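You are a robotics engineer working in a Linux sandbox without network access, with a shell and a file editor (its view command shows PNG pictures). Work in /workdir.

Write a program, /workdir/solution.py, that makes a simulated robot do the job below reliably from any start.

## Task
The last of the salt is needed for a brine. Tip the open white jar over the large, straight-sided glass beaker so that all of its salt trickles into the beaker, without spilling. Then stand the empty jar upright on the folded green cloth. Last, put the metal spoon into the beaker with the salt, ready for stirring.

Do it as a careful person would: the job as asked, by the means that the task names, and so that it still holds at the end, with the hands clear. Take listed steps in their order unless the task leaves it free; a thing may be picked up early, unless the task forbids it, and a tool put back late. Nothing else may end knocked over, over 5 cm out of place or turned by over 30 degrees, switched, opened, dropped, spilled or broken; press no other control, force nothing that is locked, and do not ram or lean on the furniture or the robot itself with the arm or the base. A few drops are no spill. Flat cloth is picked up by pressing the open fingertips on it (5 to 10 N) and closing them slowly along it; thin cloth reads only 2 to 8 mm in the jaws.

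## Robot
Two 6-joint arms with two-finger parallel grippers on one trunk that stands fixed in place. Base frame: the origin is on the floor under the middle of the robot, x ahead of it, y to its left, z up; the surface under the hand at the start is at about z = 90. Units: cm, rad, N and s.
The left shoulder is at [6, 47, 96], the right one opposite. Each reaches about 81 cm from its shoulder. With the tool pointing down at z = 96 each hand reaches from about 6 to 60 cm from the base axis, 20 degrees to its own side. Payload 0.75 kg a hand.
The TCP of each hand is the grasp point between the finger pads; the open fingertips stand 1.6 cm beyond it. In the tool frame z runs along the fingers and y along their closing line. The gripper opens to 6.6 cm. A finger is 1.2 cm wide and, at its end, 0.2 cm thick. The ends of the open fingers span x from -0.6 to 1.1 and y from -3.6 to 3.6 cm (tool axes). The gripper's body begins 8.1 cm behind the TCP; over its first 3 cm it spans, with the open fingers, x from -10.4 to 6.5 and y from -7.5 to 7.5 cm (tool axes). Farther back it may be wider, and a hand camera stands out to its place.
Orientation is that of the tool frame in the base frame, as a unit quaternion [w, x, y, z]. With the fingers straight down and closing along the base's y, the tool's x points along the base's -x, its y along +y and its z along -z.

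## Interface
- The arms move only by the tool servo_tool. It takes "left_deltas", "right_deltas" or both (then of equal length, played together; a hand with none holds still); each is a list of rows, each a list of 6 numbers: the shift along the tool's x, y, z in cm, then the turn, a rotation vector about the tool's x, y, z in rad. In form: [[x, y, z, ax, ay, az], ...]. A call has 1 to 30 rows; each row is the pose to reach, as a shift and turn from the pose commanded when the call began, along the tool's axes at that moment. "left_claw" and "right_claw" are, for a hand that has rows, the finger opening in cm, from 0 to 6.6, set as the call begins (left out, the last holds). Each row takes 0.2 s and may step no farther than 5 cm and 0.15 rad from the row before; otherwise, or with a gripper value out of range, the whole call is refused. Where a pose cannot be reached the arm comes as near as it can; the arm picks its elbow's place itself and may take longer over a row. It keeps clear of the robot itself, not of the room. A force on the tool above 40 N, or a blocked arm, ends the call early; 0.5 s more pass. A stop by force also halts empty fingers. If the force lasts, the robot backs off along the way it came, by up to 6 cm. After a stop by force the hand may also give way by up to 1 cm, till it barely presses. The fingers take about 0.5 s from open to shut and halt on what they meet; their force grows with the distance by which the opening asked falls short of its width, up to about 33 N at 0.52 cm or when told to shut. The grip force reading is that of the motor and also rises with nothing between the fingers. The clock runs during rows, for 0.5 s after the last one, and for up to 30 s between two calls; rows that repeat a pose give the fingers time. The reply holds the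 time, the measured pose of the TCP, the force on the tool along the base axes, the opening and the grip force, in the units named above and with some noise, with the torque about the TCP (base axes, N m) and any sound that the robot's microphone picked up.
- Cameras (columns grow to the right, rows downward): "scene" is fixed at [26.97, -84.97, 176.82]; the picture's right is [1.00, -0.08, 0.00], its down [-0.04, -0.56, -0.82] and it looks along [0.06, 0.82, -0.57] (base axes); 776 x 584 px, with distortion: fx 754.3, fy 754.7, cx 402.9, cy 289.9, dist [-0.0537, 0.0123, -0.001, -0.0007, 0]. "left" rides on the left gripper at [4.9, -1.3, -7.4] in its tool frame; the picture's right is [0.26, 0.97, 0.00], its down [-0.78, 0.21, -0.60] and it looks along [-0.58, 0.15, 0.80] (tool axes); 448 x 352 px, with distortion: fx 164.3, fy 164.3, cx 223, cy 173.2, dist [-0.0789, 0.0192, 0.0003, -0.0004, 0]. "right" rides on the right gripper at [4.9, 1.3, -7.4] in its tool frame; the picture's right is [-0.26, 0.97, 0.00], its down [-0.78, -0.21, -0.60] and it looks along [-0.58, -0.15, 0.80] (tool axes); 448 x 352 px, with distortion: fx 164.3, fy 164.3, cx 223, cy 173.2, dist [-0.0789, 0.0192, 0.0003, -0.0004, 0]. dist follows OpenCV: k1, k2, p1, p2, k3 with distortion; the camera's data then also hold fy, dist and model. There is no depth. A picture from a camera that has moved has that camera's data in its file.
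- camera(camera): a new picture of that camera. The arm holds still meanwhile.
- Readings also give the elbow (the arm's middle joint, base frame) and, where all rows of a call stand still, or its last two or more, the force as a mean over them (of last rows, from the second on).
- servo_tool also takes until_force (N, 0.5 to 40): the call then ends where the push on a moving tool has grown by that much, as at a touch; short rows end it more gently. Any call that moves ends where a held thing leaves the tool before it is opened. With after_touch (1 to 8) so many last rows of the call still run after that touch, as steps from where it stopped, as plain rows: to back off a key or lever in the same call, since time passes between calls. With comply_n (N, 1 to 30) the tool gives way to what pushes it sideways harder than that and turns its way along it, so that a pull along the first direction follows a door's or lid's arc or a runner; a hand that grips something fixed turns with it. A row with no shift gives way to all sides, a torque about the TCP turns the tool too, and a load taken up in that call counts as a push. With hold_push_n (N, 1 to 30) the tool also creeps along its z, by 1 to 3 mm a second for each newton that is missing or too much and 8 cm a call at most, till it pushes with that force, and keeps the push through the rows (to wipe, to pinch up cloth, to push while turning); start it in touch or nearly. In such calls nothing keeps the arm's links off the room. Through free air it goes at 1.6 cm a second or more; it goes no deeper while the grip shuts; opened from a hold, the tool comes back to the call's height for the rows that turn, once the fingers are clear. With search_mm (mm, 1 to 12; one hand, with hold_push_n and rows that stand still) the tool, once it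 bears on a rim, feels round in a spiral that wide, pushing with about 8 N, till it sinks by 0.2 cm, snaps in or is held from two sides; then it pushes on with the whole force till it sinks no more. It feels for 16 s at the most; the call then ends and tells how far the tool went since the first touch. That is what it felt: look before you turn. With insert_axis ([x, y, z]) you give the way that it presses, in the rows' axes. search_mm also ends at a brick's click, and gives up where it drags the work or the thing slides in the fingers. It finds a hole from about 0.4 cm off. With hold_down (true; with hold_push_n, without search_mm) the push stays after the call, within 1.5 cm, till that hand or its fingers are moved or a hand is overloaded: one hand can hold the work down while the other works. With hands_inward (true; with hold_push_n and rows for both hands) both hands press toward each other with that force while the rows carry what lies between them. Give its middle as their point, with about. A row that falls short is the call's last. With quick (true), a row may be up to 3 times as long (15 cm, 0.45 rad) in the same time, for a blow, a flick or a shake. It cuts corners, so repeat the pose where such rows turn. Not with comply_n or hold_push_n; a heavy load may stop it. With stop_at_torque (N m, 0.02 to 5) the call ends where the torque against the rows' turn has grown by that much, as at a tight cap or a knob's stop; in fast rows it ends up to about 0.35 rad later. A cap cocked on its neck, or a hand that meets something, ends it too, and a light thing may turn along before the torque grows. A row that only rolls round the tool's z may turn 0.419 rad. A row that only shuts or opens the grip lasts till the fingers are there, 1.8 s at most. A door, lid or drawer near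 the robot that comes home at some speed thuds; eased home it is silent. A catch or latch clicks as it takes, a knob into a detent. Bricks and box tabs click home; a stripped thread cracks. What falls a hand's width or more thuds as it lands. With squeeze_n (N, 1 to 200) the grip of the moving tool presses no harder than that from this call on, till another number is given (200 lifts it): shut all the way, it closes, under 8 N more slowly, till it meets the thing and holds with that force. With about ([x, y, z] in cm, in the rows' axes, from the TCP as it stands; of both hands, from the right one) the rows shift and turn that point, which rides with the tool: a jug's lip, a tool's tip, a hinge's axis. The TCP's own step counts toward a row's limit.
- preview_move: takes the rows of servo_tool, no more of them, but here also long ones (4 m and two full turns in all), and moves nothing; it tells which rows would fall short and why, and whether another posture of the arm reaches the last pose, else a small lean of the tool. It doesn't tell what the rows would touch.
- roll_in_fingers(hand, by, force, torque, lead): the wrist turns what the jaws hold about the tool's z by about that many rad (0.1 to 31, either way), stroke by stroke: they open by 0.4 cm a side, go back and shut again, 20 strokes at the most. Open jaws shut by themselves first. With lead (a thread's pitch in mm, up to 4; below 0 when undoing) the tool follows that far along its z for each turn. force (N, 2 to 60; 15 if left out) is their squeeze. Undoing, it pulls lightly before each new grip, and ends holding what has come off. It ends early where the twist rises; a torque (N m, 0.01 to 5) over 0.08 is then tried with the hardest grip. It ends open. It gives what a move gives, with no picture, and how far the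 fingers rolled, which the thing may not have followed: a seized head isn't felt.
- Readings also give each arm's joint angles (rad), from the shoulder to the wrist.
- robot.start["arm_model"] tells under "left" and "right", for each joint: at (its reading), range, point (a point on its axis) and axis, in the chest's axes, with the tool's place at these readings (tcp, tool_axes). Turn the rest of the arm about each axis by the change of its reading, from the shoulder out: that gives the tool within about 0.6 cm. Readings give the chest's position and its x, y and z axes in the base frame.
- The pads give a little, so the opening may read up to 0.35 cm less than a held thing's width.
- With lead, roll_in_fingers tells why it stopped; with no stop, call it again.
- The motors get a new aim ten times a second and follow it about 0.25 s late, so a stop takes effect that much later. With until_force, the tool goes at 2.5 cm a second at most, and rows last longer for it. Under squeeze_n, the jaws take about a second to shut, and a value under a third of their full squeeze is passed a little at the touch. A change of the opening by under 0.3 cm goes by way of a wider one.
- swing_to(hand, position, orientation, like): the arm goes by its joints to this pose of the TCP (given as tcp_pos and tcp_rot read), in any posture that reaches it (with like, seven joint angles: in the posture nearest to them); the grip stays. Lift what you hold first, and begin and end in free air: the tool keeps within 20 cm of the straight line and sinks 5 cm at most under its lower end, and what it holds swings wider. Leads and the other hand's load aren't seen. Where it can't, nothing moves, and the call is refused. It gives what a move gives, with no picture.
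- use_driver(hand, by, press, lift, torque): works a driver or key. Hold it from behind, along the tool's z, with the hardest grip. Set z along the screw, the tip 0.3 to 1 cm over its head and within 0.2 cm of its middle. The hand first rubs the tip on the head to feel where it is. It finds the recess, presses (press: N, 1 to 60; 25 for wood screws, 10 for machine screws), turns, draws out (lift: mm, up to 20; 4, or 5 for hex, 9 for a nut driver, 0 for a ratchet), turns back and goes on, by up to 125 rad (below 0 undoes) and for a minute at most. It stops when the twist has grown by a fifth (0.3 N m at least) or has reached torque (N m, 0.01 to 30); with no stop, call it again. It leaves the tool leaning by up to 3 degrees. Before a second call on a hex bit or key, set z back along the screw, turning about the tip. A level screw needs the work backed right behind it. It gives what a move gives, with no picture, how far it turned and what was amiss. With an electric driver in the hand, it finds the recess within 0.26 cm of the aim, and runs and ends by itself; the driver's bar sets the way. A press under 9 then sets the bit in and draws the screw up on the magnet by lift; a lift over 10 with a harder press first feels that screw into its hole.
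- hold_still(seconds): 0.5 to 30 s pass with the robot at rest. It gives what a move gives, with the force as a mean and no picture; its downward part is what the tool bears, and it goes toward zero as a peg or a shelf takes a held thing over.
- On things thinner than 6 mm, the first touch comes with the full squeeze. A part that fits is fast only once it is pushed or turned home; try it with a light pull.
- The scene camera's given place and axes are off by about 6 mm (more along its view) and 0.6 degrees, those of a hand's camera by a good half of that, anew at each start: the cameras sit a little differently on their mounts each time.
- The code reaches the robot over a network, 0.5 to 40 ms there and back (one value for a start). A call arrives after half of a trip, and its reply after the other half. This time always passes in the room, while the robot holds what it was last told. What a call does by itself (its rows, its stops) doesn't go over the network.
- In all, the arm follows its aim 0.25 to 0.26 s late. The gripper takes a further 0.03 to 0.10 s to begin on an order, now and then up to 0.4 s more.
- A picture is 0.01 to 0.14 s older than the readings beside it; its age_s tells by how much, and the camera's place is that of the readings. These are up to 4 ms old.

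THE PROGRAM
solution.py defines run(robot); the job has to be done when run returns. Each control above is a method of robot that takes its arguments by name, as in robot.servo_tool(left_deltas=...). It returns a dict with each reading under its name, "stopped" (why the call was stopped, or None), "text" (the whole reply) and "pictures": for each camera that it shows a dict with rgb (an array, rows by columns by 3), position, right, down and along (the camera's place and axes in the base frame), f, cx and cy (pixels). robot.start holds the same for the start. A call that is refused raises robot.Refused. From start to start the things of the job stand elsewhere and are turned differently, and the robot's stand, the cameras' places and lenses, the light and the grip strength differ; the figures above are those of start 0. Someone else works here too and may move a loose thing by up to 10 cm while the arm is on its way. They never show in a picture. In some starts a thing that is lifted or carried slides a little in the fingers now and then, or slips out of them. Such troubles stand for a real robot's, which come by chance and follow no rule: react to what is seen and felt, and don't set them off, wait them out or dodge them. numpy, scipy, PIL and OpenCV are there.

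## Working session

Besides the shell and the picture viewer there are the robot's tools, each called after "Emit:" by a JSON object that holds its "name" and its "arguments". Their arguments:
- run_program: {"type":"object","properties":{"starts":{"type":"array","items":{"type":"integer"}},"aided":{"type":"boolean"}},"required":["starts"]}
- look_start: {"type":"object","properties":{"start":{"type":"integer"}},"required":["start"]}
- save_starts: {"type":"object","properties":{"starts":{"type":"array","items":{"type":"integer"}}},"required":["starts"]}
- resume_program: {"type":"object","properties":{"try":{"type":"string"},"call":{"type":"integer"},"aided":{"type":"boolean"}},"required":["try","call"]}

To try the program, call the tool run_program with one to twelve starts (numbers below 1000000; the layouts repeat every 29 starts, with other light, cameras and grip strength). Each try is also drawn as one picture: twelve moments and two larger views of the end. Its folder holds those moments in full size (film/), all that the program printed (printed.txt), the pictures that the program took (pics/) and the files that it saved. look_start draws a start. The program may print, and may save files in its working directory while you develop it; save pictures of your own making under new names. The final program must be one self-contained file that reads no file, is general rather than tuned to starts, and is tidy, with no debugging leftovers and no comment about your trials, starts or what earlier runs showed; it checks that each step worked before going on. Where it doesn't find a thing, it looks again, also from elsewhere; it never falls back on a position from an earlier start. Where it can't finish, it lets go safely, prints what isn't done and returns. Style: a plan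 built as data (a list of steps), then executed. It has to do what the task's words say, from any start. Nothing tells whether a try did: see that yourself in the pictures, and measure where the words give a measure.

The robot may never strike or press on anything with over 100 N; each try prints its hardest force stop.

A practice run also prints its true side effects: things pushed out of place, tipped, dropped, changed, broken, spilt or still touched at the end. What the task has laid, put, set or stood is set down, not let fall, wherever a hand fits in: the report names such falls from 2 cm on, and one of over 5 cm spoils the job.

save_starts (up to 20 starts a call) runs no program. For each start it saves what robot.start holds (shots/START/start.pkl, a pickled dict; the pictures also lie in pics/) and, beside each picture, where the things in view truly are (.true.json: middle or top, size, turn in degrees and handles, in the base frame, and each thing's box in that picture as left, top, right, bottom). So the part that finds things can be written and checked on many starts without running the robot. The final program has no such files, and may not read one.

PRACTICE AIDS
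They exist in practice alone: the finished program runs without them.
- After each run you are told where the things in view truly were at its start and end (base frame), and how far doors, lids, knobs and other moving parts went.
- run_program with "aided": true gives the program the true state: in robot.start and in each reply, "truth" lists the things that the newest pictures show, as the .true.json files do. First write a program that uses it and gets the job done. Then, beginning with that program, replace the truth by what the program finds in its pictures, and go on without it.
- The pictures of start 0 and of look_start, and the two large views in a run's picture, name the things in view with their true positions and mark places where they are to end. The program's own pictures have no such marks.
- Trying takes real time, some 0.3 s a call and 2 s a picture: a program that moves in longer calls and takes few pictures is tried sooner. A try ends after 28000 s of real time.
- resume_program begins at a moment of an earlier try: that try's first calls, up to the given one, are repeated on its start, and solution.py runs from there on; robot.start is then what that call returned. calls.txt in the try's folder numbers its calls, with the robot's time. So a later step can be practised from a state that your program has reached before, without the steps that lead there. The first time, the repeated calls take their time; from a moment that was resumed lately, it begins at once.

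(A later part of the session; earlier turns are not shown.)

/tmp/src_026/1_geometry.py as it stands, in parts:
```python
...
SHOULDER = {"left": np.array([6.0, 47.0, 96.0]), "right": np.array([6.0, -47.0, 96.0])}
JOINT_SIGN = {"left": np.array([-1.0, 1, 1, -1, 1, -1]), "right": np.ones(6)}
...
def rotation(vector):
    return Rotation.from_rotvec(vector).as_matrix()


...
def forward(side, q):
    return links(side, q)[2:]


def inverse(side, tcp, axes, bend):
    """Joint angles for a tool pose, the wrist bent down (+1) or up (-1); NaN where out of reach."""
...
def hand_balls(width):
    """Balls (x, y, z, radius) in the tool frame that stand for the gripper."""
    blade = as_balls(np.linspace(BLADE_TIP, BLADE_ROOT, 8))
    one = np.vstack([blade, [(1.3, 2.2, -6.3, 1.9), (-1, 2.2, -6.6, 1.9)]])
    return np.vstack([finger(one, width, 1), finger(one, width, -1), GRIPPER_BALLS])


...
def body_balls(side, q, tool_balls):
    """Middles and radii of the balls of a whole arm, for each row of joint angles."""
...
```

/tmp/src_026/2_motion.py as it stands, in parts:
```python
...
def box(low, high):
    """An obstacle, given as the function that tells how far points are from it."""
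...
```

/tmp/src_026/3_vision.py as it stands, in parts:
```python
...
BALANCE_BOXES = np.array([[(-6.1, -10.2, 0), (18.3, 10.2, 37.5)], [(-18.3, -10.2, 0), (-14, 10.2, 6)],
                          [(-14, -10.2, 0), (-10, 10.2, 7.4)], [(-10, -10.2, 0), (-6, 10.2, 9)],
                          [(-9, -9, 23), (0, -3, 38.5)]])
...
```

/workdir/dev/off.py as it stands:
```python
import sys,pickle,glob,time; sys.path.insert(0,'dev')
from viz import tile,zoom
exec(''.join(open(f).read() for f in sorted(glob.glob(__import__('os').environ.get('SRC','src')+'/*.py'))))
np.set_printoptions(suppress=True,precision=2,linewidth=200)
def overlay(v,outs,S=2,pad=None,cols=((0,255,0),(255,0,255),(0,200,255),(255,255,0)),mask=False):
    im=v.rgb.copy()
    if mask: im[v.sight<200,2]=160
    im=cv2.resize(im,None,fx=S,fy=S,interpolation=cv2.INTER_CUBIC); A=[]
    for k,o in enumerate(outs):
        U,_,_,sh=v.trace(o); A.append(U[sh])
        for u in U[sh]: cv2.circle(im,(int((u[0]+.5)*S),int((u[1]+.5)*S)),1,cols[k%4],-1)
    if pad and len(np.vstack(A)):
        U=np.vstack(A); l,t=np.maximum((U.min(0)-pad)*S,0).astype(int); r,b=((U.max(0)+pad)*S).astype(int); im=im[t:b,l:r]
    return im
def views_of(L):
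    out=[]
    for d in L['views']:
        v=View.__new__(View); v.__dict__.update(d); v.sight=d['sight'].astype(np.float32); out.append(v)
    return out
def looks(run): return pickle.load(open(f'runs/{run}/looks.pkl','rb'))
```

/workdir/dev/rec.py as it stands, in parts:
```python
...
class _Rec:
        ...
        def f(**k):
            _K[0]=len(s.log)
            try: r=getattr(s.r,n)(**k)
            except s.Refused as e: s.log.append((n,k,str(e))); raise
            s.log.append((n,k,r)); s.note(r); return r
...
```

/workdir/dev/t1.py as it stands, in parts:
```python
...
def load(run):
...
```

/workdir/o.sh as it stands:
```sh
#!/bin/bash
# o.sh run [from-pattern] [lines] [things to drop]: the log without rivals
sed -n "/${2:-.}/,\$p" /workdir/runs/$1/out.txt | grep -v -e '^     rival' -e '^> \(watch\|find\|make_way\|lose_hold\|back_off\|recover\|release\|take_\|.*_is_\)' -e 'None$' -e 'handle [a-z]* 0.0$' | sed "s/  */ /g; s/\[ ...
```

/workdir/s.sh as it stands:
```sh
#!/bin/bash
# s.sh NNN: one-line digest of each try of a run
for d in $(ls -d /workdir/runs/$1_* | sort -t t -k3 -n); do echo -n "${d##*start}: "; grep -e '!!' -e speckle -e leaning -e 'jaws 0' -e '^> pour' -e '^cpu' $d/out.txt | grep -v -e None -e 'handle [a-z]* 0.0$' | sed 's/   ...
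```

Emit:
{"name": "run_program", "arguments": {"starts": [134,135,136,137,138,139,140,141,142,143,144,145]}}

```text
start 134: the program ran to its end; ended at 195 s after 121 calls; force stops 0; side effects: none; picture: runs/026_start134/film.png
truly, at the start (base frame, cm): salt jar middle [30.6, 9.7, 94.1], turned 12.0 degrees; large beaker middle [46.6, 5.8, 95.6], turned 148.0 degrees; folded cleaning cloth middle [33.2, 33.4, 91.0], turned 95.0 degrees; sample spoon middle [43.6, -14.1, 90.7], turned 33.0 degrees; analytical balance door middle [38.2, -40.3, 111.8], turned to 0.0 degrees (shut 0.0, open 100.0); analytical balance tare key middle [29.0, -45.0, 95.6], slid to -0.0 (shut 0.0, open 0.2); analytical balance middle [43.8, -40.0, 109.2], turned 0.0 degrees; analytical balance weighing pan middle [47.0, -40.0, 97.0], slid to -0.0 (shut 0.0, open 0.1); plastic beaker middle [39.0, -78.0, 95.6], turned 100.0 degrees; lid middle [53.0, 20.3, 90.7], turned 0.0 degrees; standards drawer middle [41.5, 33.3, 74.7], slid to 0.0 (shut 0.0, open 38.0)
truly, at the end (base frame, cm): salt jar middle [32.8, 33.9, 96.2], turned 65.0 degrees; large beaker middle [46.6, 5.8, 95.6], turned 148.0 degrees; folded cleaning cloth middle [33.2, 33.4, 91.0], turned 95.0 degrees; sample spoon middle [47.9, 7.4, 97.0], turned -113.0 degrees; analytical balance door middle [38.2, -40.3, 111.8], turned to 0.0 degrees (shut 0.0, open 100.0); lid middle [53.0, 20.3, 90.7], turned 0.0 degrees; analytical balance middle [43.8, -40.0, 109.2], turned 0.0 degrees; analytical balance weighing pan middle [47.0, -40.0, 97.0], slid to -0.0 (shut 0.0, open 0.1); analytical balance tare key middle [29.0, -45.0, 95.6], slid to -0.0 (shut 0.0, open 0.2)
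truly, parts that move: analytical balance door turns from 0 (shut) to 100 (open) degrees: 0 at the start, 0 to 0 on the way, 0 at the end; analytical balance tare key slides from 0 (shut) to 2 (open) mm: -0 at the start, -0 to -0 on the way, -0 at the end; analytical balance weighing pan slides from 0 (shut) to 1 (open) mm: -0 at the start, -0 to -0 on the way, -0 at the end; standards drawer slides from 0 (shut) to 380 (open) mm: 0 at the start, 0 to 0 on the way, 0 at the end; archive drawer slides from 0 (shut) to 380 (open) mm: 0 at the start, 0 to 0 on the way, 0 at the end
Done: the salt and the spoon are in the beaker, and the jar stands on the cloth.

start 135: the program ran to its end; ended at 197 s after 131 calls; force stops 0; side effects: none; picture: runs/026_start135/film.png
truly, at the start (base frame, cm): salt jar middle [46.3, 10.3, 94.1], turned -93.0 degrees; large beaker middle [39.4, -1.9, 95.6], turned -50.0 degrees; folded cleaning cloth middle [56.7, 36.5, 91.0], turned 117.0 degrees; sample spoon middle [45.0, -15.1, 90.7], turned 147.0 degrees; analytical balance door middle [48.2, -40.2, 111.8], turned to 0.0 degrees (shut 0.0, open 100.0); analytical balance tare key middle [39.0, -45.0, 95.6], slid to -0.0 (shut 0.0, open 0.2); analytical balance middle [53.8, -40.0, 109.2], turned 0.0 degrees; analytical balance weighing pan middle [57.0, -40.0, 97.0], slid to -0.0 (shut 0.0, open 0.1); plastic beaker middle [49.0, -78.0, 95.6], turned 100.0 degrees
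truly, at the end (base frame, cm): salt jar middle [56.5, 36.5, 96.2], turned -62.0 degrees; large beaker middle [39.4, -1.9, 95.6], turned -50.0 degrees; folded cleaning cloth middle [56.7, 36.5, 91.0], turned 117.0 degrees; sample spoon middle [39.1, -1.3, 96.5], turned -85.0 degrees; analytical balance door middle [48.2, -40.2, 111.8], turned to 0.0 degrees (shut 0.0, open 100.0); analytical balance tare key middle [39.0, -45.0, 95.6], slid to -0.0 (shut 0.0, open 0.2); analytical balance middle [53.8, -40.0, 109.2], turned 0.0 degrees; lid middle [59.4, 10.0, 90.7], turned 0.0 degrees; analytical balance weighing pan middle [57.0, -40.0, 97.0], slid to -0.0 (shut 0.0, open 0.1)
truly, parts that move: analytical balance door turns from 0 (shut) to 100 (open) degrees: 0 at the start, 0 to 0 on the way, 0 at the end; analytical balance tare key slides from 0 (shut) to 2 (open) mm: -0 at the start, -0 to -0 on the way, -0 at the end; analytical balance weighing pan slides from 0 (shut) to 1 (open) mm: -0 at the start, -0 to -0 on the way, -0 at the end; standards drawer slides from 0 (shut) to 380 (open) mm: 0 at the start, 0 to 0 on the way, 0 at the end; archive drawer slides from 0 (shut) to 380 (open) mm: 0 at the start, 0 to 0 on the way, 0 at the end
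Done: the salt and the spoon are in the beaker, and the jar stands on the cloth.

start 136: the program ran to its end; ended at 200 s after 150 calls; force stops 0; side effects: none; picture: runs/026_start136/film.png
truly, at the start (base frame, cm): salt jar middle [46.4, 1.0, 94.1], turned -20.0 degrees; large beaker middle [54.9, -12.2, 95.6], turned -144.0 degrees; folded cleaning cloth middle [49.1, 18.6, 91.0], turned -97.0 degrees; sample spoon middle [35.2, -11.2, 90.7], turned 89.0 degrees; analytical balance door middle [43.2, -40.2, 111.8], turned to 0.0 degrees (shut 0.0, open 100.0); analytical balance tare key middle [34.0, -45.0, 95.6], slid to -0.0 (shut 0.0, open 0.2); analytical balance middle [48.8, -40.0, 109.2], turned 0.0 degrees; analytical balance weighing pan middle [52.0, -40.0, 97.0], slid to -0.0 (shut 0.0, open 0.1); plastic beaker middle [44.0, -78.0, 95.6], turned 100.0 degrees
truly, at the end (base frame, cm): salt jar middle [44.0, -15.8, 94.1], turned -63.0 degrees; large beaker middle [54.9, -12.2, 95.6], turned -144.0 degrees; folded cleaning cloth middle [49.1, 18.6, 91.0], turned -97.0 degrees; sample spoon middle [35.2, -11.2, 90.7], turned 89.0 degrees; analytical balance door middle [43.2, -40.2, 111.8], turned to 0.0 degrees (shut 0.0, open 100.0); lid middle [58.0, 2.3, 90.7], turned 0.0 degrees; analytical balance tare key middle [34.0, -45.0, 95.6], slid to -0.0 (shut 0.0, open 0.2); analytical balance middle [48.8, -40.0, 109.2], turned 0.0 degrees; analytical balance weighing pan middle [52.0, -40.0, 97.0], slid to -0.0 (shut 0.0, open 0.1)
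truly, parts that move: analytical balance door turns from 0 (shut) to 100 (open) degrees: 0 at the start, 0 to 0 on the way, 0 at the end; analytical balance tare key slides from 0 (shut) to 2 (open) mm: -0 at the start, -0 to -0 on the way, -0 at the end; analytical balance weighing pan slides from 0 (shut) to 1 (open) mm: -0 at the start, -0 to -0 on the way, -0 at the end; standards drawer slides from 0 (shut) to 380 (open) mm: 0 at the start, 0 to 0 on the way, 0 at the end; archive drawer slides from 0 (shut) to 380 (open) mm: 0 at the start, 0 to 0 on the way, 0 at the end
To stand the jar on the cloth: the left arm has no clear way there.
To stand the jar on the cloth: the left arm has no clear way there.
To stand the jar on the cloth: the left arm has no clear way there.
To stand the jar on the cloth: the left arm has no clear way there.
To stand the jar on the cloth: the left arm has no clear way there.
To stand the jar on the cloth: the left arm has no clear way there.
Not done: stand the jar on the cloth; leave no salt in the jar; put the spoon into the beaker; leave the jar on the cloth.

start 137: the program ran to its end; ended at 257 s after 166 calls; force stops 0; side effects: none; picture: runs/026_start137/film.png
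truly, at the start (base frame, cm): salt jar middle [38.0, 19.3, 94.1], turned -57.0 degrees; large beaker middle [55.0, 14.4, 95.6], turned -166.0 degrees; folded cleaning cloth middle [55.4, 43.3, 91.0], turned 0.0 degrees; sample spoon middle [45.1, -3.5, 90.7], turned 172.0 degrees; analytical balance door middle [43.2, -40.2, 111.8], turned to 0.0 degrees (shut 0.0, open 100.0); analytical balance tare key middle [34.0, -45.0, 95.6], slid to -0.0 (shut 0.0, open 0.2); analytical balance middle [48.8, -40.0, 109.2], turned 0.0 degrees; analytical balance weighing pan middle [52.0, -40.0, 97.0], slid to -0.0 (shut 0.0, open 0.1); plastic beaker middle [44.0, -78.0, 95.6], turned 100.0 degrees; lid middle [58.0, 26.9, 90.7], turned 0.0 degrees
truly, at the end (base frame, cm): salt jar middle [55.3, 43.6, 96.2], turned 10.0 degrees; large beaker middle [55.0, 14.4, 95.6], turned -166.0 degrees; folded cleaning cloth middle [55.4, 43.3, 91.0], turned 1.0 degrees; sample spoon middle [55.4, 13.0, 96.7], turned 157.0 degrees; lid middle [58.0, 26.9, 90.7], turned 0.0 degrees; analytical balance door middle [43.2, -40.2, 111.8], turned to 0.0 degrees (shut 0.0, open 100.0); analytical balance middle [48.8, -40.0, 109.2], turned 0.0 degrees; analytical balance weighing pan middle [52.0, -40.0, 97.0], slid to -0.0 (shut 0.0, open 0.1)
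truly, parts that move: analytical balance door turns from 0 (shut) to 100 (open) degrees: 0 at the start, 0 to 0 on the way, 0 at the end; analytical balance tare key slides from 0 (shut) to 2 (open) mm: -0 at the start, -0 to -0 on the way, -0 at the end; analytical balance weighing pan slides from 0 (shut) to 1 (open) mm: -0 at the start, -0 to -0 on the way, -0 at the end; standards drawer slides from 0 (shut) to 380 (open) mm: 0 at the start, 0 to 0 on the way, 0 at the end; archive drawer slides from 0 (shut) to 380 (open) mm: 0 at the start, 0 to 0 on the way, 0 at the end
Done: the salt and the spoon are in the beaker, and the jar stands on the cloth.

start 138: the program crashed; ended at 19 s after 15 calls; force stops 0; side effects: none; picture: runs/026_start138/film.png
truly, at the start (base frame, cm): salt jar middle [36.3, 8.1, 94.1], turned 46.0 degrees; large beaker middle [49.3, -6.7, 95.6], turned -5.0 degrees; folded cleaning cloth middle [54.8, 42.9, 91.0], turned -62.0 degrees; sample spoon middle [37.6, -9.6, 90.7], turned -56.0 degrees; analytical balance door middle [43.2, -40.2, 111.8], turned to 0.0 degrees (shut 0.0, open 100.0); analytical balance tare key middle [34.0, -45.0, 95.6], slid to -0.0 (shut 0.0, open 0.2); analytical balance middle [48.8, -40.0, 109.2], turned 0.0 degrees; analytical balance weighing pan middle [52.0, -40.0, 97.0], slid to -0.0 (shut 0.0, open 0.1); plastic beaker middle [44.0, -78.0, 95.6], turned 100.0 degrees
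truly, at the end (base frame, cm): salt jar middle [36.3, 8.1, 94.1], turned 46.0 degrees; large beaker middle [49.3, -6.7, 95.6], turned -5.0 degrees; folded cleaning cloth middle [54.8, 42.9, 91.0], turned -62.0 degrees; sample spoon middle [37.6, -9.6, 90.7], turned -56.0 degrees; analytical balance door middle [43.2, -40.2, 111.8], turned to 0.0 degrees (shut 0.0, open 100.0); lid middle [61.6, 10.0, 90.7], turned 0.0 degrees; analytical balance weighing pan middle [52.0, -40.0, 97.0], slid to -0.0 (shut 0.0, open 0.1); analytical balance middle [48.8, -40.0, 109.2], turned 0.0 degrees; archive drawer middle [46.5, -26.5, 74.7], slid to 0.0 (shut 0.0, open 38.0)
truly, parts that move: analytical balance door turns from 0 (shut) to 100 (open) degrees: 0 at the start, 0 to 0 on the way, 0 at the end; analytical balance tare key slides from 0 (shut) to 2 (open) mm: -0 at the start, -0 to -0 on the way, -0 at the end; analytical balance weighing pan slides from 0 (shut) to 1 (open) mm: -0 at the start, -0 to -0 on the way, -0 at the end; standards drawer slides from 0 (shut) to 380 (open) mm: 0 at the start, 0 to 0 on the way, 0 at the end; archive drawer slides from 0 (shut) to 380 (open) mm: 0 at the start, 0 to 0 on the way, 0 at the end
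elf.look_until(lambda: thing.found, search(thing), [thing], doubt)):
                           ~~~~~~~~~~~~~~~^^^^^^^^^^^^^^^^^^^^^^^^^^^^^^^^^^^^^^^^^^^^^^^^^^^^
  File "solution.py", line 1524, in look_until
    return look() or any(move(*way) and look() for way in looks)
                     ~~~^^^^^^^^^^^^^^^^^^^^^^^^^^^^^^^^^^^^^^^^
  File "solution.py", line 1524, in <genexpr>
    return look() or any(move(*way) and look() for way in looks)
                                        ~~~~^^
  File "solution.py", line 1517, in look
    self.bench.look(wanted=wanted, doubt=doubt)
    ~~~~~~~~~~~~~~~^^^^^^^^^^^^^^^^^^^^^^^^^^^^
  File "solution.py", line 2020, in g
    t=time.process_time(); r=f(self,*a,**k)
                             ~^^^^^^^^^^^^^
  File "solution.py", line 1192, in look
    self.place_standing(thing, doubt, thing in wanted)
    ~~~~~~~~~~~~~~~~~~~^^^^^^^^^^^^^^^^^^^^^^^^^^^^^^^
  File "solution.py", line 1203, in place_standing
    thing.seen = thing.locate(self.views, doubt, wanted, others)
                 ~~~~~~~~~~~~^^^^^^^^^^^^^^^^^^^^^^^^^^^^^^^^^^^
  File "solution.py", line 1074, in locate
    better = [rival for rival in self.rivals(views, area, doubt, others) if weight(rival) > weight(fits) + 0.06]
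                                 ~~~~~~~~~~~^^^^^^^^^^^^^^^^^^^^^^^^^^^^
  File "solution.py", line 1061, in rivals
    found = [self.fits(views, *place, doubt) for place in self.likely_places(views, area, doubt, others)]
             ~~~~~~~~~^^^^^^^^^^^^^^^^^^^^^^
  File "solution.py", line 1012, in fits
    fits = [fit_near(view, self.kind.shape, origin, frame, doubt, spread) for view in views
            ~~~~~~~~^^^^^^^^^^^^^^^^^^^^^^^^^^^^^^^^^^^^^^^^^^^^^^^^^^^^^
  File "solution.py", line 819, in fit_near
    return fit(view, shape, origin + shifts[(support - 0.2 * share - 0.02 * length(shifts)).argmax()], frame, spread)
  File "solution.py", line 809, in fit
    x, covariance = solve(misfit, x, 0, spread, [reach, reach / 2, reach / 3])
                    ~~~~~^^^^^^^^^^^^^^^^^^^^^^^^^^^^^^^^^^^^^^^^^^^^^^^^^^^^^
  File "solution.py", line 743, in solve
    errors = misfit(x + np.vstack([0 * nudge, np.diag(nudge)]))
  File "solution.py", line 808, in misfit
    return dot(view.project(shape(*posed(rows), view.position).points) - targets, normals) * np.sqrt(sure)
               ~~~~~~~~~~~~~~~~~~~~~~~~~~~~~~~~~~~~~~~~~~~~~~~~~~~~~~~~^~~~~~~~~
ValueError: operands could not be broadcast together with shapes (7,71,2) (91,2)

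start 139: the program ran to its end; ended at 335 s after 215 calls; force stops 0; side effects: none; picture: runs/026_start139/film.png
truly, at the start (base frame, cm): salt jar middle [41.3, 7.1, 94.1], turned 20.0 degrees; large beaker middle [50.9, -10.8, 95.6], turned 154.0 degrees; folded cleaning cloth middle [39.5, 37.7, 91.0], turned -14.0 degrees; sample spoon middle [34.9, -11.5, 90.7], turned 97.0 degrees; analytical balance door middle [38.2, -35.2, 111.8], turned to 0.0 degrees (shut 0.0, open 100.0); analytical balance tare key middle [29.0, -40.0, 95.6], slid to -0.0 (shut 0.0, open 0.2); plastic beaker middle [39.0, -73.0, 95.6], turned 100.0 degrees; analytical balance middle [43.8, -35.0, 109.2], turned 0.0 degrees; analytical balance weighing pan middle [47.0, -35.0, 97.0], slid to -0.0 (shut 0.0, open 0.1); standards drawer middle [41.5, 38.3, 74.7], slid to 0.0 (shut 0.0, open 38.0)
truly, at the end (base frame, cm): salt jar middle [39.5, 37.8, 96.2], turned 99.0 degrees; large beaker middle [50.9, -10.8, 95.6], turned 154.0 degrees; folded cleaning cloth middle [39.5, 37.7, 91.0], turned -14.0 degrees; sample spoon middle [52.1, -10.6, 96.7], turned -170.0 degrees; analytical balance door middle [38.2, -35.2, 111.8], turned to 0.0 degrees (shut 0.0, open 100.0); lid middle [53.0, 7.9, 90.7], turned 0.0 degrees; analytical balance tare key middle [29.0, -40.0, 95.6], slid to -0.0 (shut 0.0, open 0.2); analytical balance middle [43.8, -35.0, 109.2], turned 0.0 degrees; analytical balance weighing pan middle [47.0, -35.0, 97.0], slid to -0.0 (shut 0.0, open 0.1)
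truly, parts that move: analytical balance door turns from 0 (shut) to 100 (open) degrees: 0 at the start, 0 to 0 on the way, 0 at the end; analytical balance tare key slides from 0 (shut) to 2 (open) mm: -0 at the start, -0 to -0 on the way, -0 at the end; analytical balance weighing pan slides from 0 (shut) to 1 (open) mm: -0 at the start, -0 to -0 on the way, -0 at the end; standards drawer slides from 0 (shut) to 380 (open) mm: 0 at the start, 0 to 0 on the way, 0 at the end; archive drawer slides from 0 (shut) to 380 (open) mm: 0 at the start, 0 to 0 on the way, 0 at the end
To put the spoon into the beaker: the spoon or the beaker is no longer where it was.
To leave the jar on the cloth: the left arm did not get there: stopped in row 8 (left hand): the held thing left the tool; the commanded pose is now the measured one.
Done: the salt and the spoon are in the beaker, and the jar stands on the cloth.

start 140: the program ran to its end; ended at 220 s after 138 calls; force stops 0; side effects: none; picture: runs/026_start140/film.png
truly, at the start (base frame, cm): salt jar middle [38.0, 21.1, 94.1], turned -117.0 degrees; large beaker middle [54.6, 1.8, 95.6], turned -16.0 degrees; folded cleaning cloth middle [46.7, 41.9, 91.0], turned 114.0 degrees; sample spoon middle [35.3, -9.9, 90.7], turned 83.0 degrees; analytical balance door middle [43.2, -40.2, 111.8], turned to 0.0 degrees (shut 0.0, open 100.0); analytical balance tare key middle [34.0, -45.0, 95.6], slid to -0.0 (shut 0.0, open 0.2); analytical balance middle [48.8, -40.0, 109.2], turned 0.0 degrees; analytical balance weighing pan middle [52.0, -40.0, 97.0], slid to -0.0 (shut 0.0, open 0.1); plastic beaker middle [44.0, -78.0, 95.6], turned 100.0 degrees
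truly, at the end (base frame, cm): salt jar middle [46.1, 41.4, 96.2], turned -28.0 degrees; large beaker middle [54.6, 1.8, 95.6], turned -16.0 degrees; folded cleaning cloth middle [46.7, 41.9, 91.0], turned 114.0 degrees; sample spoon middle [55.1, 1.9, 96.4], turned -148.0 degrees; analytical balance door middle [43.2, -40.2, 111.8], turned to 0.0 degrees (shut 0.0, open 100.0); lid middle [58.0, 19.1, 90.7], turned 0.0 degrees; analytical balance middle [48.8, -40.0, 109.2], turned 0.0 degrees; analytical balance weighing pan middle [52.0, -40.0, 97.0], slid to -0.0 (shut 0.0, open 0.1); analytical balance tare key middle [34.0, -45.0, 95.6], slid to -0.0 (shut 0.0, open 0.2)
truly, parts that move: analytical balance door turns from 0 (shut) to 100 (open) degrees: 0 at the start, 0 to 0 on the way, 0 at the end; analytical balance tare key slides from 0 (shut) to 2 (open) mm: -0 at the start, -0 to -0 on the way, -0 at the end; analytical balance weighing pan slides from 0 (shut) to 1 (open) mm: -0 at the start, -0 to -0 on the way, -0 at the end; standards drawer slides from 0 (shut) to 380 (open) mm: 0 at the start, 0 to 0 on the way, 0 at the end; archive drawer slides from 0 (shut) to 380 (open) mm: 0 at the start, 0 to 0 on the way, 0 at the end
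To put the spoon into the beaker: the spoon or the beaker is no longer where it was.
Done: the salt and the spoon are in the beaker, and the jar stands on the cloth.

start 141: the program ran to its end; ended at 211 s after 145 calls; force stops 0; side effects: none; picture: runs/026_start141/film.png
truly, at the start (base frame, cm): salt jar middle [41.5, 4.1, 94.1], turned -105.0 degrees; large beaker middle [50.1, -10.4, 95.6], turned 46.0 degrees; folded cleaning cloth middle [43.7, 23.8, 91.0], turned -96.0 degrees; sample spoon middle [35.0, -18.2, 90.7], turned 0.0 degrees; analytical balance door middle [38.2, -35.2, 111.8], turned to 0.0 degrees (shut 0.0, open 100.0); analytical balance tare key middle [29.0, -40.0, 95.6], slid to -0.0 (shut 0.0, open 0.2); plastic beaker middle [39.0, -73.0, 95.6], turned 100.0 degrees; analytical balance middle [43.8, -35.0, 109.2], turned 0.0 degrees; analytical balance weighing pan middle [47.0, -35.0, 97.0], slid to -0.0 (shut 0.0, open 0.1); standards drawer middle [41.5, 38.3, 74.7], slid to 0.0 (shut 0.0, open 38.0)
truly, at the end (base frame, cm): salt jar middle [44.1, 23.5, 96.2], turned -63.0 degrees; large beaker middle [50.1, -10.4, 95.6], turned 46.0 degrees; folded cleaning cloth middle [43.7, 23.8, 91.0], turned -96.0 degrees; sample spoon middle [51.9, -10.9, 96.9], turned 179.0 degrees; analytical balance door middle [38.2, -35.2, 111.8], turned to 0.0 degrees (shut 0.0, open 100.0); lid middle [53.0, 5.8, 90.7], turned 0.0 degrees; analytical balance middle [43.8, -35.0, 109.2], turned 0.0 degrees; analytical balance weighing pan middle [47.0, -35.0, 97.0], slid to -0.0 (shut 0.0, open 0.1); analytical balance tare key middle [29.0, -40.0, 95.6], slid to -0.0 (shut 0.0, open 0.2)
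truly, parts that move: analytical balance door turns from 0 (shut) to 100 (open) degrees: 0 at the start, 0 to 0 on the way, 0 at the end; analytical balance tare key slides from 0 (shut) to 2 (open) mm: -0 at the start, -0 to -0 on the way, -0 at the end; analytical balance weighing pan slides from 0 (shut) to 1 (open) mm: -0 at the start, -0 to -0 on the way, -0 at the end; standards drawer slides from 0 (shut) to 380 (open) mm: 0 at the start, 0 to 0 on the way, 0 at the end; archive drawer slides from 0 (shut) to 380 (open) mm: 0 at the start, 0 to 0 on the way, 0 at the end
Done: the salt and the spoon are in the beaker, and the jar stands on the cloth.

start 142: the program ran to its end; ended at 234 s after 151 calls; force stops 0; side effects: none; picture: runs/026_start142/film.png
truly, at the start (base frame, cm): salt jar middle [36.6, 25.9, 94.1], turned 87.0 degrees; large beaker middle [48.9, 1.0, 95.6], turned 46.0 degrees; folded cleaning cloth middle [30.9, 44.8, 91.0], turned 87.0 degrees; sample spoon middle [35.8, 5.3, 90.7], turned -101.0 degrees; analytical balance door middle [38.2, -25.2, 111.8], turned to 0.0 degrees (shut 0.0, open 100.0); analytical balance tare key middle [29.0, -30.0, 95.6], slid to -0.0 (shut 0.0, open 0.2); plastic beaker middle [39.0, -63.0, 95.6], turned 100.0 degrees; analytical balance middle [43.8, -25.0, 109.2], turned 0.0 degrees; analytical balance weighing pan middle [47.0, -25.0, 97.0], slid to -0.0 (shut 0.0, open 0.1); standards drawer middle [41.5, 48.3, 74.7], slid to 0.0 (shut 0.0, open 38.0); lid middle [53.0, 18.1, 90.7], turned 0.0 degrees
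truly, at the end (base frame, cm): salt jar middle [30.6, 44.9, 96.2], turned -163.0 degrees; large beaker middle [48.9, 1.0, 95.6], turned 46.0 degrees; folded cleaning cloth middle [30.9, 44.8, 91.0], turned 87.0 degrees; sample spoon middle [49.2, -1.1, 97.0], turned 122.0 degrees; analytical balance door middle [38.2, -25.2, 111.8], turned to 0.0 degrees (shut 0.0, open 100.0); analytical balance middle [43.8, -25.0, 109.2], turned 0.0 degrees; analytical balance weighing pan middle [47.0, -25.0, 97.0], slid to -0.0 (shut 0.0, open 0.1); lid middle [54.0, 18.1, 90.7], turned 1.0 degrees; archive drawer middle [41.5, -11.5, 74.7], slid to 0.0 (shut 0.0, open 38.0)
truly, parts that move: analytical balance door turns from 0 (shut) to 100 (open) degrees: 0 at the start, 0 to 0 on the way, 0 at the end; analytical balance tare key slides from 0 (shut) to 2 (open) mm: -0 at the start, -0 to -0 on the way, -0 at the end; analytical balance weighing pan slides from 0 (shut) to 1 (open) mm: -0 at the start, -0 to -0 on the way, -0 at the end; standards drawer slides from 0 (shut) to 380 (open) mm: 0 at the start, 0 to 0 on the way, 0 at the end; archive drawer slides from 0 (shut) to 380 (open) mm: 0 at the start, 0 to 0 on the way, 0 at the end
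To pour the salt into the beaker: the left arm did not get there: stopped in row 13 (left hand): the held thing left the tool; the commanded pose is now the measured one.
Done: the salt and the spoon are in the beaker, and the jar stands on the cloth.

start 143: the program ran to its end; ended at 206 s after 131 calls; force stops 0; side effects: none; picture: runs/026_start143/film.png
truly, at the start (base frame, cm): salt jar middle [34.9, 4.0, 94.1], turned -171.0 degrees; large beaker middle [46.2, -6.4, 95.6], turned -10.0 degrees; folded cleaning cloth middle [32.9, 33.3, 91.0], turned -75.0 degrees; sample spoon middle [34.9, -13.0, 90.7], turned 76.0 degrees; analytical balance door middle [38.2, -40.2, 111.8], turned to 0.0 degrees (shut 0.0, open 100.0); analytical balance tare key middle [29.0, -45.0, 95.6], slid to -0.0 (shut 0.0, open 0.2); analytical balance middle [43.8, -40.0, 109.2], turned 0.0 degrees; analytical balance weighing pan middle [47.0, -40.0, 97.0], slid to -0.0 (shut 0.0, open 0.1); plastic beaker middle [39.0, -78.0, 95.6], turned 100.0 degrees; standards drawer middle [41.5, 33.3, 74.7], slid to 0.0 (shut 0.0, open 38.0)
truly, at the end (base frame, cm): salt jar middle [32.6, 33.1, 96.2], turned -97.0 degrees; large beaker middle [46.2, -6.4, 95.6], turned -10.0 degrees; folded cleaning cloth middle [32.9, 33.3, 91.0], turned -75.0 degrees; sample spoon middle [47.8, -5.5, 97.5], turned -154.0 degrees; analytical balance door middle [38.2, -40.2, 111.8], turned to 0.0 degrees (shut 0.0, open 100.0); analytical balance middle [43.8, -40.0, 109.2], turned 0.0 degrees; analytical balance weighing pan middle [47.0, -40.0, 97.0], slid to -0.0 (shut 0.0, open 0.1); lid middle [53.0, 4.1, 90.7], turned 0.0 degrees; analytical balance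 tare key middle [29.0, -45.0, 95.6], slid to -0.0 (shut 0.0, open 0.2)
truly, parts that move: analytical balance door turns from 0 (shut) to 100 (open) degrees: 0 at the start, 0 to 0 on the way, 0 at the end; analytical balance tare key slides from 0 (shut) to 2 (open) mm: -0 at the start, -0 to -0 on the way, -0 at the end; analytical balance weighing pan slides from 0 (shut) to 1 (open) mm: -0 at the start, -0 to -0 on the way, -0 at the end; standards drawer slides from 0 (shut) to 380 (open) mm: 0 at the start, 0 to 0 on the way, 0 at the end; archive drawer slides from 0 (shut) to 380 (open) mm: 0 at the start, 0 to 0 on the way, 0 at the end
Done: the salt and the spoon are in the beaker, and the jar stands on the cloth.

start 144: the program ran to its end; ended at 281 s after 195 calls; force stops 0; side effects: none; picture: runs/026_start144/film.png
truly, at the start (base frame, cm): salt jar middle [35.9, 5.1, 94.1], turned 105.0 degrees; large beaker middle [46.1, -7.8, 95.6], turned -162.0 degrees; folded cleaning cloth middle [45.0, 25.4, 91.0], turned -127.0 degrees; sample spoon middle [30.6, -9.2, 90.7], turned 62.0 degrees; analytical balance door middle [38.2, -35.2, 111.8], turned to 0.0 degrees (shut 0.0, open 100.0); analytical balance tare key middle [29.0, -40.0, 95.6], slid to -0.0 (shut 0.0, open 0.2); plastic beaker middle [39.0, -73.0, 95.6], turned 100.0 degrees; analytical balance middle [43.8, -35.0, 109.2], turned 0.0 degrees; analytical balance weighing pan middle [47.0, -35.0, 97.0], slid to -0.0 (shut 0.0, open 0.1); standards drawer middle [41.5, 38.3, 74.7], slid to 0.0 (shut 0.0, open 38.0)
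truly, at the end (base frame, cm): salt jar middle [45.3, 25.6, 96.2], turned 154.0 degrees; large beaker middle [46.1, -7.8, 95.6], turned -162.0 degrees; folded cleaning cloth middle [45.0, 25.4, 91.0], turned -127.0 degrees; sample spoon middle [46.7, -7.9, 96.5], turned 180.0 degrees; analytical balance door middle [38.2, -35.2, 111.8], turned to 0.0 degrees (shut 0.0, open 100.0); lid middle [53.0, 3.5, 90.7], turned 0.0 degrees; analytical balance middle [43.8, -35.0, 109.2], turned 0.0 degrees; analytical balance tare key middle [29.0, -40.0, 95.6], slid to -0.0 (shut 0.0, open 0.2); analytical balance weighing pan middle [47.0, -35.0, 97.0], slid to -0.0 (shut 0.0, open 0.1)
truly, parts that move: analytical balance door turns from 0 (shut) to 100 (open) degrees: 0 at the start, 0 to 0 on the way, 0 at the end; analytical balance tare key slides from 0 (shut) to 2 (open) mm: -0 at the start, -0 to -0 on the way, -0 at the end; analytical balance weighing pan slides from 0 (shut) to 1 (open) mm: -0 at the start, -0 to -0 on the way, -0 at the end; standards drawer slides from 0 (shut) to 380 (open) mm: 0 at the start, 0 to 0 on the way, 0 at the end; archive drawer slides from 0 (shut) to 380 (open) mm: 0 at the start, 0 to 0 on the way, 0 at the end
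To put the spoon into the beaker: the spoon or the beaker is no longer where it was.
To put the spoon into the beaker: the right arm did not get there: stopped in row 13 (right hand): the held thing left the tool; the commanded pose is now the measured one.
Done: the salt and the spoon are in the beaker, and the jar stands on the cloth.

start 145: the program ran to its end; ended at 216 s after 141 calls; force stops 0; side effects: none; picture: runs/026_start145/film.png
truly, at the start (base frame, cm): salt jar middle [38.0, 25.0, 94.1], turned 26.0 degrees; large beaker middle [52.4, 7.1, 95.6], turned 95.0 degrees; folded cleaning cloth middle [34.5, 45.9, 91.0], turned -2.0 degrees; sample spoon middle [32.1, -2.5, 90.7], turned 4.0 degrees; analytical balance door middle [38.2, -40.2, 111.8], turned to 0.0 degrees (shut 0.0, open 100.0); analytical balance tare key middle [29.0, -45.0, 95.6], slid to -0.0 (shut 0.0, open 0.2); analytical balance middle [43.8, -40.0, 109.2], turned 0.0 degrees; plastic beaker middle [39.0, -78.0, 95.6], turned 100.0 degrees; lid middle [53.0, 21.9, 90.7], turned 0.0 degrees
truly, at the end (base frame, cm): salt jar middle [34.4, 45.9, 96.2], turned 141.0 degrees; large beaker middle [52.4, 7.1, 95.6], turned 95.0 degrees; folded cleaning cloth middle [34.5, 45.9, 91.0], turned -2.0 degrees; sample spoon middle [53.8, 6.7, 96.8], turned -168.0 degrees; lid middle [53.0, 21.9, 90.7], turned 0.0 degrees; analytical balance middle [43.8, -40.0, 109.2], turned 0.0 degrees
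truly, parts that move: analytical balance door turns from 0 (shut) to 100 (open) degrees: 0 at the start, 0 to 0.1 on the way, 0.1 at the end; analytical balance tare key slides from 0 (shut) to 2 (open) mm: -0 at the start, -0 to -0 on the way, -0 at the end; analytical balance weighing pan slides from 0 (shut) to 1 (open) mm: -0 at the start, -0 to -0 on the way, -0 at the end; archive drawer slides from 0 (shut) to 380 (open) mm: 0 at the start, 0 to 0 on the way, 0 at the end; standards drawer slides from 0 (shut) to 380 (open) mm: 0 at the start, 0 to 0 on the way, 0 at the end
Done: the salt and the spoon are in the beaker, and the jar stands on the cloth.
```

```bash
cd /workdir; ./s.sh 026 | cut -c1-300; Q=1 ./o.sh 026_start136 'put_jar_aside' 45; echo; grep -v '^> watch' runs/026_start138/out.txt | cut -c1-200 | head -40
```

```text
134: w5.9 P sps9.82 spl0.93 w0.67 hh0.73 cpu26 
135: w6.03 P sps8.46 spl1.17 w0.68 hh0.61 cpu26 
136: w6.02 P sps7.03 w6.06 nw nw nw nw nw nw nw cpu38 
137: w5.94 P sps9.2 spl1.1 w0.47 w0.66 hh0.59 cpu39 
138: cpu5 
139: w6.05 P spr7.42 spl0.96 !spoon or the beaker moved w0.68 hh0.74 w6.02 !stop 8 (left hand): the held thing left the tool; w5.9 cpu77 
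140: w5.98 P sps5.71 spl0.77 !spoon or the beaker moved w0.7 hh0.73 cpu37 
141: w6.12 P sps5.68 spl0.86 w0.7 hh0.75 cpu36 
142: w6.03 P !stop 13 (left hand): the held thing left the tool w6.06 P spr9.23 spl0.52 w0.67 hh0.6 cpu37 
143: w6.12 P sps8.05 spl0.6 w0.69 hh0.69 cpu30 
144: w6.04 P sps8.45 spl0.88 !spoon or the beaker moved w0.69 !stop 13 (right hand): the held thing left the too w0.66 hh0.74 cpu55 
145: w6.12 P sps7.27 spl0.83 w0.67 hh0.64 cpu36 
> put_jar_aside left
 look #63 slr 3.7s | J [53.1 -18.3 107.5] held [-0.08 0. 0.82] [-0.97 -0. -0.24] w5.9 | B22 [54.2 -12.8 95.6] s0.73 l0.58 
 l 94.2 [33.5 -0.7 110.8] q [-1.05 0.34 1.04 0. 1.24 0.]
 look #67 slr 3.7s | J [53.1 -18.3 107.7] held [-0.08 0. 0.82] [-0.97 -0. -0.24] w5.9 | B22 [54.2 -12.8 95.6] s0.74 l0.66 | S24 [34. -11.6 90.7] l0.63 
 l 99.9 [30. -3.8 106.2] q [-1.13 0.36 1.16 0. 1.1 -0.01]
 look #71 slr 0.8s | J [53.1 -18.3 107.8] held [-0.11 0. 0.96] [-0.98 -0. -0.2] w5.9 | B22 [54.2 -12.8 95.6] | S24 [33.9 -11.7 90.7] l0.62 
 l 103.2 [24.5 -5.3 106.9] q [-1.37 0.38 1.14 0.44 1.19 -0.84]
 look #75 slr 0.9s | J [53.1 -18.3 107.8] held [-0.12 0. 0.76] [-0.97 -0. -0.24] w5.9 | B22 [54.2 -12.8 95.6] s0.74 l0.54 | S24 [33.7 -11.6 90.7] l0.61 
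> set_jar_down 
 l 106.9 [39.6 5.4 112.9] q [-0.89 0.09 1.45 -0. 0.76 -0.]
 r 110.9 [42.2 -19. 101.3] q [1.03 0.12 2.14 -1.72 1. 2.23]
 look #80 slr 0.8s | J [43. -19. 96.5] held [0.44 0. 0.93] [-0.97 -0. -0.26] w5.9 | B22 [54.2 -12.8 95.6] s0.69 l0.56 r0.74 | S24 [33.7 -11.6 90.7] 
 r 113.2 [42.1 -19. 100.] q [1.03 0.14 2.14 -1.71 1. 2.24]
 r 114.7 [42.3 -19. 100.4] q [1.03 0.14 2.14 -1.72 1. 2.25]
 r 116.7 [42.2 -19. 99.3] q [1.03 0.16 2.15 -1.74 1. 2.29]
 r 118.2 [42.2 -19. 99.1] q [1.03 0.16 2.15 -1.74 1. 2.3]
 r 119.7 [42.2 -19. 99.] q [1.03 0.17 2.16 -1.75 1. 2.31]
 r 121.2 [42.3 -18.9 99.] q [1.03 0.17 2.15 -1.75 1. 2.31]
 jaws 6.6 6.61 0.0
 r 124.7 [42.3 -18.8 102.2] q [1.03 0.1 2.11 -1.68 0.98 2.18]
 r 126.8 [37.9 -18.8 105.4] q [1.15 -0.02 2.14 -1.55 1.08 2.07]
 look #92 slr 0.8s | J26 [43. -18.9 94.1] s0.94 l0.84 r1.06 | B22 [54.2 -12.8 95.6] s0.69 l0.58 r0.56 | S24 [33.8 -11.6 90.7] 
> pick_up_jar left
 r 130.6 [26.8 -22.8 115.7] q [1.22 -0.51 1.94 -0.65 1.18 0.96]
 l 135.0 [37.7 -12.2 100.7] q [-1.16 0.58 1.48 -0.71 -0.41 0.62]
 look #99 slr 0.7s | J26 [43.1 -18.8 94.1] s1.03 l1.03 r1.03 | B22 [54.3 -12.7 95.6] s0.69 l0.63 r0.63 | S24 [33.8 -11.5 90.7] 
 l 138.2 [40.5 -15.8 98.1] q [-1.13 0.76 1.24 -0.73 -0.35 0.66]
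 l 139.8 [40.5 -15.7 97.9] q [-1.13 0.76 1.24 -0.74 -0.36 0.67]
 look #102 l 0.3s | J26 [43.1 -18.8 94.1] l0.84 | B22 [54.3 -12.7 95.6] l0.74 | S24 [33.9 -11.5 90.7] 
 l 142.0 [42.2 -17.9 98.1] q [-1.12 0.86 1.05 -0.93 -0.28 0.87]
 l 143.5 [42.2 -18. 98.] q [-1.12 0.86 1.04 -0.91 -0.28 0.85]
 look #105 l 0.3s | J26 [43. -18.8 94.1] l0.97 | B22 [54.3 -12.6 95.6] | S24 [33.9 -11.5 90.7] 
> grip left jar 
 jaws 0 6.06 32.8
 l 147.5 [42.4 -17.9 101.6] q [-1.12 0.82 1. -1.18 -0.25 1.14]
 look #110 slr 0.8s | J [43. -18.6 97.6] held [-0.23 0. 0.88] [-0.99 0. -0.15] w5.93 | B22 [54.3 -12.6 95.6] s0.67 l0.78 | S24 [33.9 -11.5 90.7] 
> stand_jar
 look #113 slr 0.8s | J [43. -18.6 97.5] held [-0.21 0. 0.91] [-0.99 0. -0.14] w5.93 | B22 [54.3 -12.6 95.6] s0.68 l0.76 | S24 [33.9 -11.5 90.7] 
!! the right arm has no clear way there
 r 153.1 [36.8 0.5 115.5] q [0.99 0.39 0.83 0. 1.31 -0.]
 look #117 slr 0.8s | J [42.9 -18.6 97.7] held [-0.21 0. 0.91] [-0.99 0. -0.14] w5.93 | B22 [54.3 -12.6 95.6] s0.68 l0.81 r0.66 | S24 [33.9 -11.5 90.7] 
> set_jar_down cloth
!! the left arm has no clear way there
> hold_jar left
 look #120 slr 0.7s | J [42.9 -18.6 97.7] held [-0.21 0. 0.91] [-0.99 0. -0.14] w5.93 | B22 [54.3 -12.6 95.6] s0.68 l0.78 r0.71 | S24 [33.9 -11.5 90.7] 

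> knows_bench
> survey
   l 3.8 [ 31.9  28.8 112.2] err [ 0.08 -0.08 -0.16] q [-0.74 -0.31  1.73  0.21  1.46 -0.65]
   l 6.8 [ 26.   14.4 116.5] err [-0.07 -0.2  -0.43] q [-1.18 -0.23  1.59  0.33  1.28 -0.58]
   l 10.1 [ 40.5  16.  117.2] err [ 0.06  0.14 -0.08] q [-0.51  0.06  1.3  -0.56  1.32  0.9 ]
     rival balance [ 48.9 -40.4  89.9] False 0.38 s0.73/0.3 l0.63/0.4 l0.37/0.9
     rival balance [ 49.  -40.3  89.7] False 0.46 s0.73/0.3 l0.67/0.4 l0.43/0.9
     rival balance [ 43.8 -40.7  89.2] False 0.06 l0.53/0.3 l0.25/0.8
     rival balance [ 50.2 -42.2  89.5] False 0.13 l0.47/0.4 l0.34/0.9
     rival jar [36.3  7.5 98.3] True 2.3 s1.05/1.0 l0.92/1.0 l0.78/1.0 l0.79/0.7
     rival beaker [ 49.2  -7.6 101.6] True 1.08 s0.73/1.0 l0.51/1.0 l0.66/1.0
     rival beaker [ 49.2  -7.5 101.4] True 1.06 s0.73/1.0 l0.48/1.0 l0.66/1.0
     rival beaker [ 21.6  19.6 101.5] False 0.07 s0.34/1.0
 look #7 srllll 3.2s | J18 [36.2  7.9 94.1] s1.05 l0.92 l0.78 l0.79 | B20 [49.3 -7.  95.6] s0.73 l0.51 l0.66 | C [54.5 42.6] L [62. 10.]
> find balance 
     rival balance [ 48.7 -40.2  89.9] False 0.27 s0.72/0.3 l0.40/0.9
     rival balance [ 49.3 -41.8  89.9] False 0.13 l0.42/0.9
 look #10 slr 0.9s | J18 [36.2  8.  94.1] s1.05 l0.79 | B20 [49.2 -6.9 95.6] s0.71 l0.64 | C [54.9 42.8] L [62. 10.]
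   r 18.8 [ 22.2 -22.5 111.7] err [-0.13  0.08  0.12] q [ 1.29 -0.57  2.06 -0.5   1.16  0.84]
cpu 5.462721035
```

```bash
cd /workdir && ./o.sh 026_start139 'dip_spoon' 120 | grep -v '^ [lr] '; echo; ./o.sh 026_start142 'grip left jar' 40 | grep -v '^ [lr] '
```

```text
> dip_spoon
> check_over_beaker spoon 
 look #140 slr 0.7s | J24 [39.3 37.9 96.1] | B22 [50.6 -10.8 95.6] l0.53 | S [52.3 -10.5 110.5] held [-3.11 -0. 0.] [-0.98 -0. 0.2] w0.67 
 look #145 slr 0.7s | J24 [39.3 37.9 96.1] | B22 [50.6 -10.9 95.6] l0.59 | S [51.2 -10.6 99.9] held [-3.11 -0. 0.] [-0.98 -0. 0.2] w0.67 
 jaws 2.8 2.75 0.1
 jaws 6.6 6.56 0.0
 look #154 slr 0.8s | J24 [39.3 37.9 96.1] | B22 [50.5 -10.9 95.6] s0.55 l0.46 r0.60 | S [51.9 -10.4 90.7] 
 leaning_handle h 0.74
> hold_jar left
 look #157 slr 2.4s | J24 [39.3 37.9 96.1] | B22 [50.5 -10.9 95.6] s0.55 l0.45 r0.62 | S [51.9 -10.4 90.7] 
 look #161 slr 0.9s | J30 [39.2 37.8 96.2] s0.81 l0.97 | B22 [50.5 -10.9 95.6] s0.55 r0.61 | S [51.9 -10.4 90.7] 
> pick_up_jar left
 look #167 slr 1.0s | J32 [39.2 37.6 96.2] s0.74 l0.83 | B22 [50.6 -10.9 95.6] s0.56 r0.53 | S [51.9 -10.4 90.7] 
 look #170 l 0.3s | J34 [39.2 37.7 96.1] l0.83 | B22 [50.5 -10.9 95.6] | S [51.9 -10.4 90.7] 
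 look #172 l 2.4s | J36 [39.2 37.7 96.1] l0.89 | B22 [50.5 -10.9 95.6] | S [51.9 -10.4 90.7] 
> grip left jar 
 jaws 0 6.02 33.7
!! the left arm did not get there: stopped in row 8 (left hand): the held thing left the tool; the commanded pose is now the measured one
 jaws 6.6 6.53 0.1
> hold_jar left
 look #181 slr 5.6s | J38 [39.1 37.8 96.2] s0.74 l0.77 | B22 [50.6 -10.9 95.6] s0.56 r0.52 | S [51.9 -10.4 90.7] 
> pick_up_jar left
 look #186 slr 1.1s | J40 [39.1 37.7 96.2] s0.80 l0.90 | B22 [50.6 -10.9 95.6] s0.56 r0.57 | S [51.9 -10.4 90.7] 
 look #189 l 0.4s | J42 [39.1 37.8 96.2] l0.84 | B22 [50.6 -10.9 95.6] | S [51.9 -10.4 90.7] 
 look #193 l 2.6s | J44 [39.1 37.8 96.2] l0.94 | B22 [50.6 -10.9 95.6] | S [51.9 -10.4 90.7] 
> grip left jar 
 jaws 0 5.9 32.9
 look #198 slr 1.2s | J [39.2 37.7 99.7] held [-0.22 0. 0.83] [-0.99 0. -0.17] w5.9 | B22 [50.6 -10.9 95.6] s0.55 r0.55 | S [51.9 -10.4 90.7] 
> stand_jar
> set_jar_down cloth
 look #202 slr 1.2s | J [39. 37.9 98.9] held [-0.25 0. 0.8] [-0.99 0. -0.17] w5.9 | B22 [50.6 -10.9 95.6] s0.56 r0.57 | S [51.9 -10.4 90.7] 
 jaws 6.6 6.62 0.0
 look #213 slr 1.2s | J46 [39.2 37.8 96.1] s0.76 | B22 [50.6 -10.9 95.6] s0.56 r0.57 | S [51.9 -10.4 90.7] 
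> hands_are_clear
> clear_hands
> hands_are_clear
cpu 77.099654105

> grip left jar 
 jaws 0 6.03 33.1
 look #28 slr 0.8s | J [36.7 25.2 97.7] held [-0.18 0. 1.] [-0.99 -0. -0.12] w6.03 | B22 [49.2 0.6 95.6] s0.65 r0.65 
> pour
 style left 1.7 [-1. 0.52 0.]
!! the left arm did not get there: stopped in row 13 (left hand): the held thing left the tool; the commanded pose is now the measured one
 jaws 6.6 6.61 0.0
> hold_jar left
 look #36 slr 5.8s | J24 [46.7 17.6 94.1] s1.02 r0.86 | B22 [49.3 0.6 95.6] s0.65 l0.56 r0.68 
> pick_up_jar left
 look #43 slr 0.7s | J26 [46.7 17.7 94.2] s1.03 l0.89 r0.89 | B22 [49.2 0.6 95.6] s0.65 l0.54 r0.66 
 look #48 l 0.3s | J28 [46.9 17.7 94.4] l0.90 | B22 [49.3 0.6 95.6] l0.60 
 look #50 l 0.3s | J30 [46.9 17.7 94.3] l0.89 | B22 [49.3 0.6 95.6] l0.60 
 look #52 l 2.0s | J32 [47. 17.7 94.4] l1.01 | B22 [49.3 0.6 95.6] 
 look #54 l 1.9s | J34 [47. 17.7 94.4] l1.02 | B22 [49.3 0.6 95.6] 
> grip left jar 
 jaws 0 6.06 33.2
 look #59 slr 0.9s | J [46.9 17.8 97.5] held [0.03 0. 1.04] [-1. -0. -0.09] w6.06 | B22 [49.3 0.6 95.6] s0.65 l0.64 r0.66 
> pour
 style left 1.6 [-1. 0.52 0.]
> check_over_beaker jar 
 look #65 slr 0.7s | J [43.9 1.1 107.6] held [-0.15 0. 0.95] [-0.99 -0. -0.14] w5.97 | B22 [49.3 0.6 95.6] r0.71 
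 look #69 slr 0.9s | J [42.8 -0.5 106.] held [0.06 0. 0.51] [-0.98 -0. -0.21] w5.94 | B22 [49.3 0.6 95.6] l0.72 r0.69 
```

```bash
cd /workdir && ls dev; cat > dev/near.py <<'E'
# near.py run bx by : least room to the true balance along the commanded rows
import sys; exec(open('dev/off.py').read())
run=sys.argv[1]; B=np.array([float(sys.argv[2]),float(sys.argv[3]),90]); log=pickle.load(open(f'runs/{run}/log.pkl','rb'))
obs=[box(*(B+c)) for c in BALANCE_BOXES]; last=log[0][2]
for k,(n,a,r) in enumerate(log):
    if isinstance(r,str) or n=='camera': continue
    for side in SHOULDER:
        q0=np.delete(last[side+'_joint angles'],2)*JOINT_SIGN[side]; q1=np.delete(r[side+'_joint angles'],2)*JOINT_SIGN[side]
        if side+'_deltas' in a:
            rows=np.array(a[side+'_deltas']); o,f=forward(side,q0); q=inverse(side,o+rows[:,:3]@f.T,f@rotation(rows[:,3:]),np.sign(q0[4]))
        elif a.get('hand')==side: q=np.linspace(q0,q1,20)
        else: continue
        m,rad=body_balls(side,q,hand_balls(r[side+'_width'])); d=np.array([np.nanmin(o_(m)-rad) for o_ in obs])
        if d.min()<3.5: print(k,n,side,r['time_s'],d,r[side+'_tcp_pos'],r[side+'_ft_force'])
    last=r
E
python3 dev/near.py 026_start145 43.8 -40; grep -l "0 to 0.1" -r runs/*/*.txt 2>/dev/null | head; ls runs/026_start145
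```

```text
base.py
drop.py
e1.py
e2.py
e3.py
e4.py
e5.py
ed.py
err.pkl
ev.py
ev2.py
ev3.py
ev4.py
ev5.py
ev6.py
fingerfit.py
k.py
kin.py
mem.py
mkdata.py
mock.py
off.py
rec.py
redo.py
replay.py
sag.py
sag2.py
sh.py
stress.py
t.py
t1.py
t10.py
t11.py
t2.py
t3.py
t4.py
t5.py
t6.py
t7.py
t8.py
t9.py
tmp_run.py
topple.py
tr.py
vis0.py
viz.py
11 swing_to right 14.9 [ 1.97 18.26 16.89 16.08  2.32] [28.63, -55.18, 115.83] [-4.3, 1.6, -8.1]
12 servo_tool right 19.0 [-1.37 14.62 14.27 14.97 -3.02] [22.37, -22.41, 111.73] [1.8, -0.5, -2.7]
29 servo_tool right 39.4 [ 3.48 17.47 16.51 16.4   7.49] [41.18, -6.21, 114.76] [-9.8, -9.8, -12.9]
96 servo_tool right 143.7 [ 2.66 17.79 15.68 14.21 13.62] [33.24, -19.1, 112.33] [3.7, 3.0, 5.5]
100 servo_tool right 153.8 [ 3.07 17.54 15.39 13.97 13.84] [37.5, -10.2, 112.41] [3.4, 6.3, 3.7]
calls.txt
film
film.png
log.pkl
out.txt
pics
printed.txt
solution.py
```

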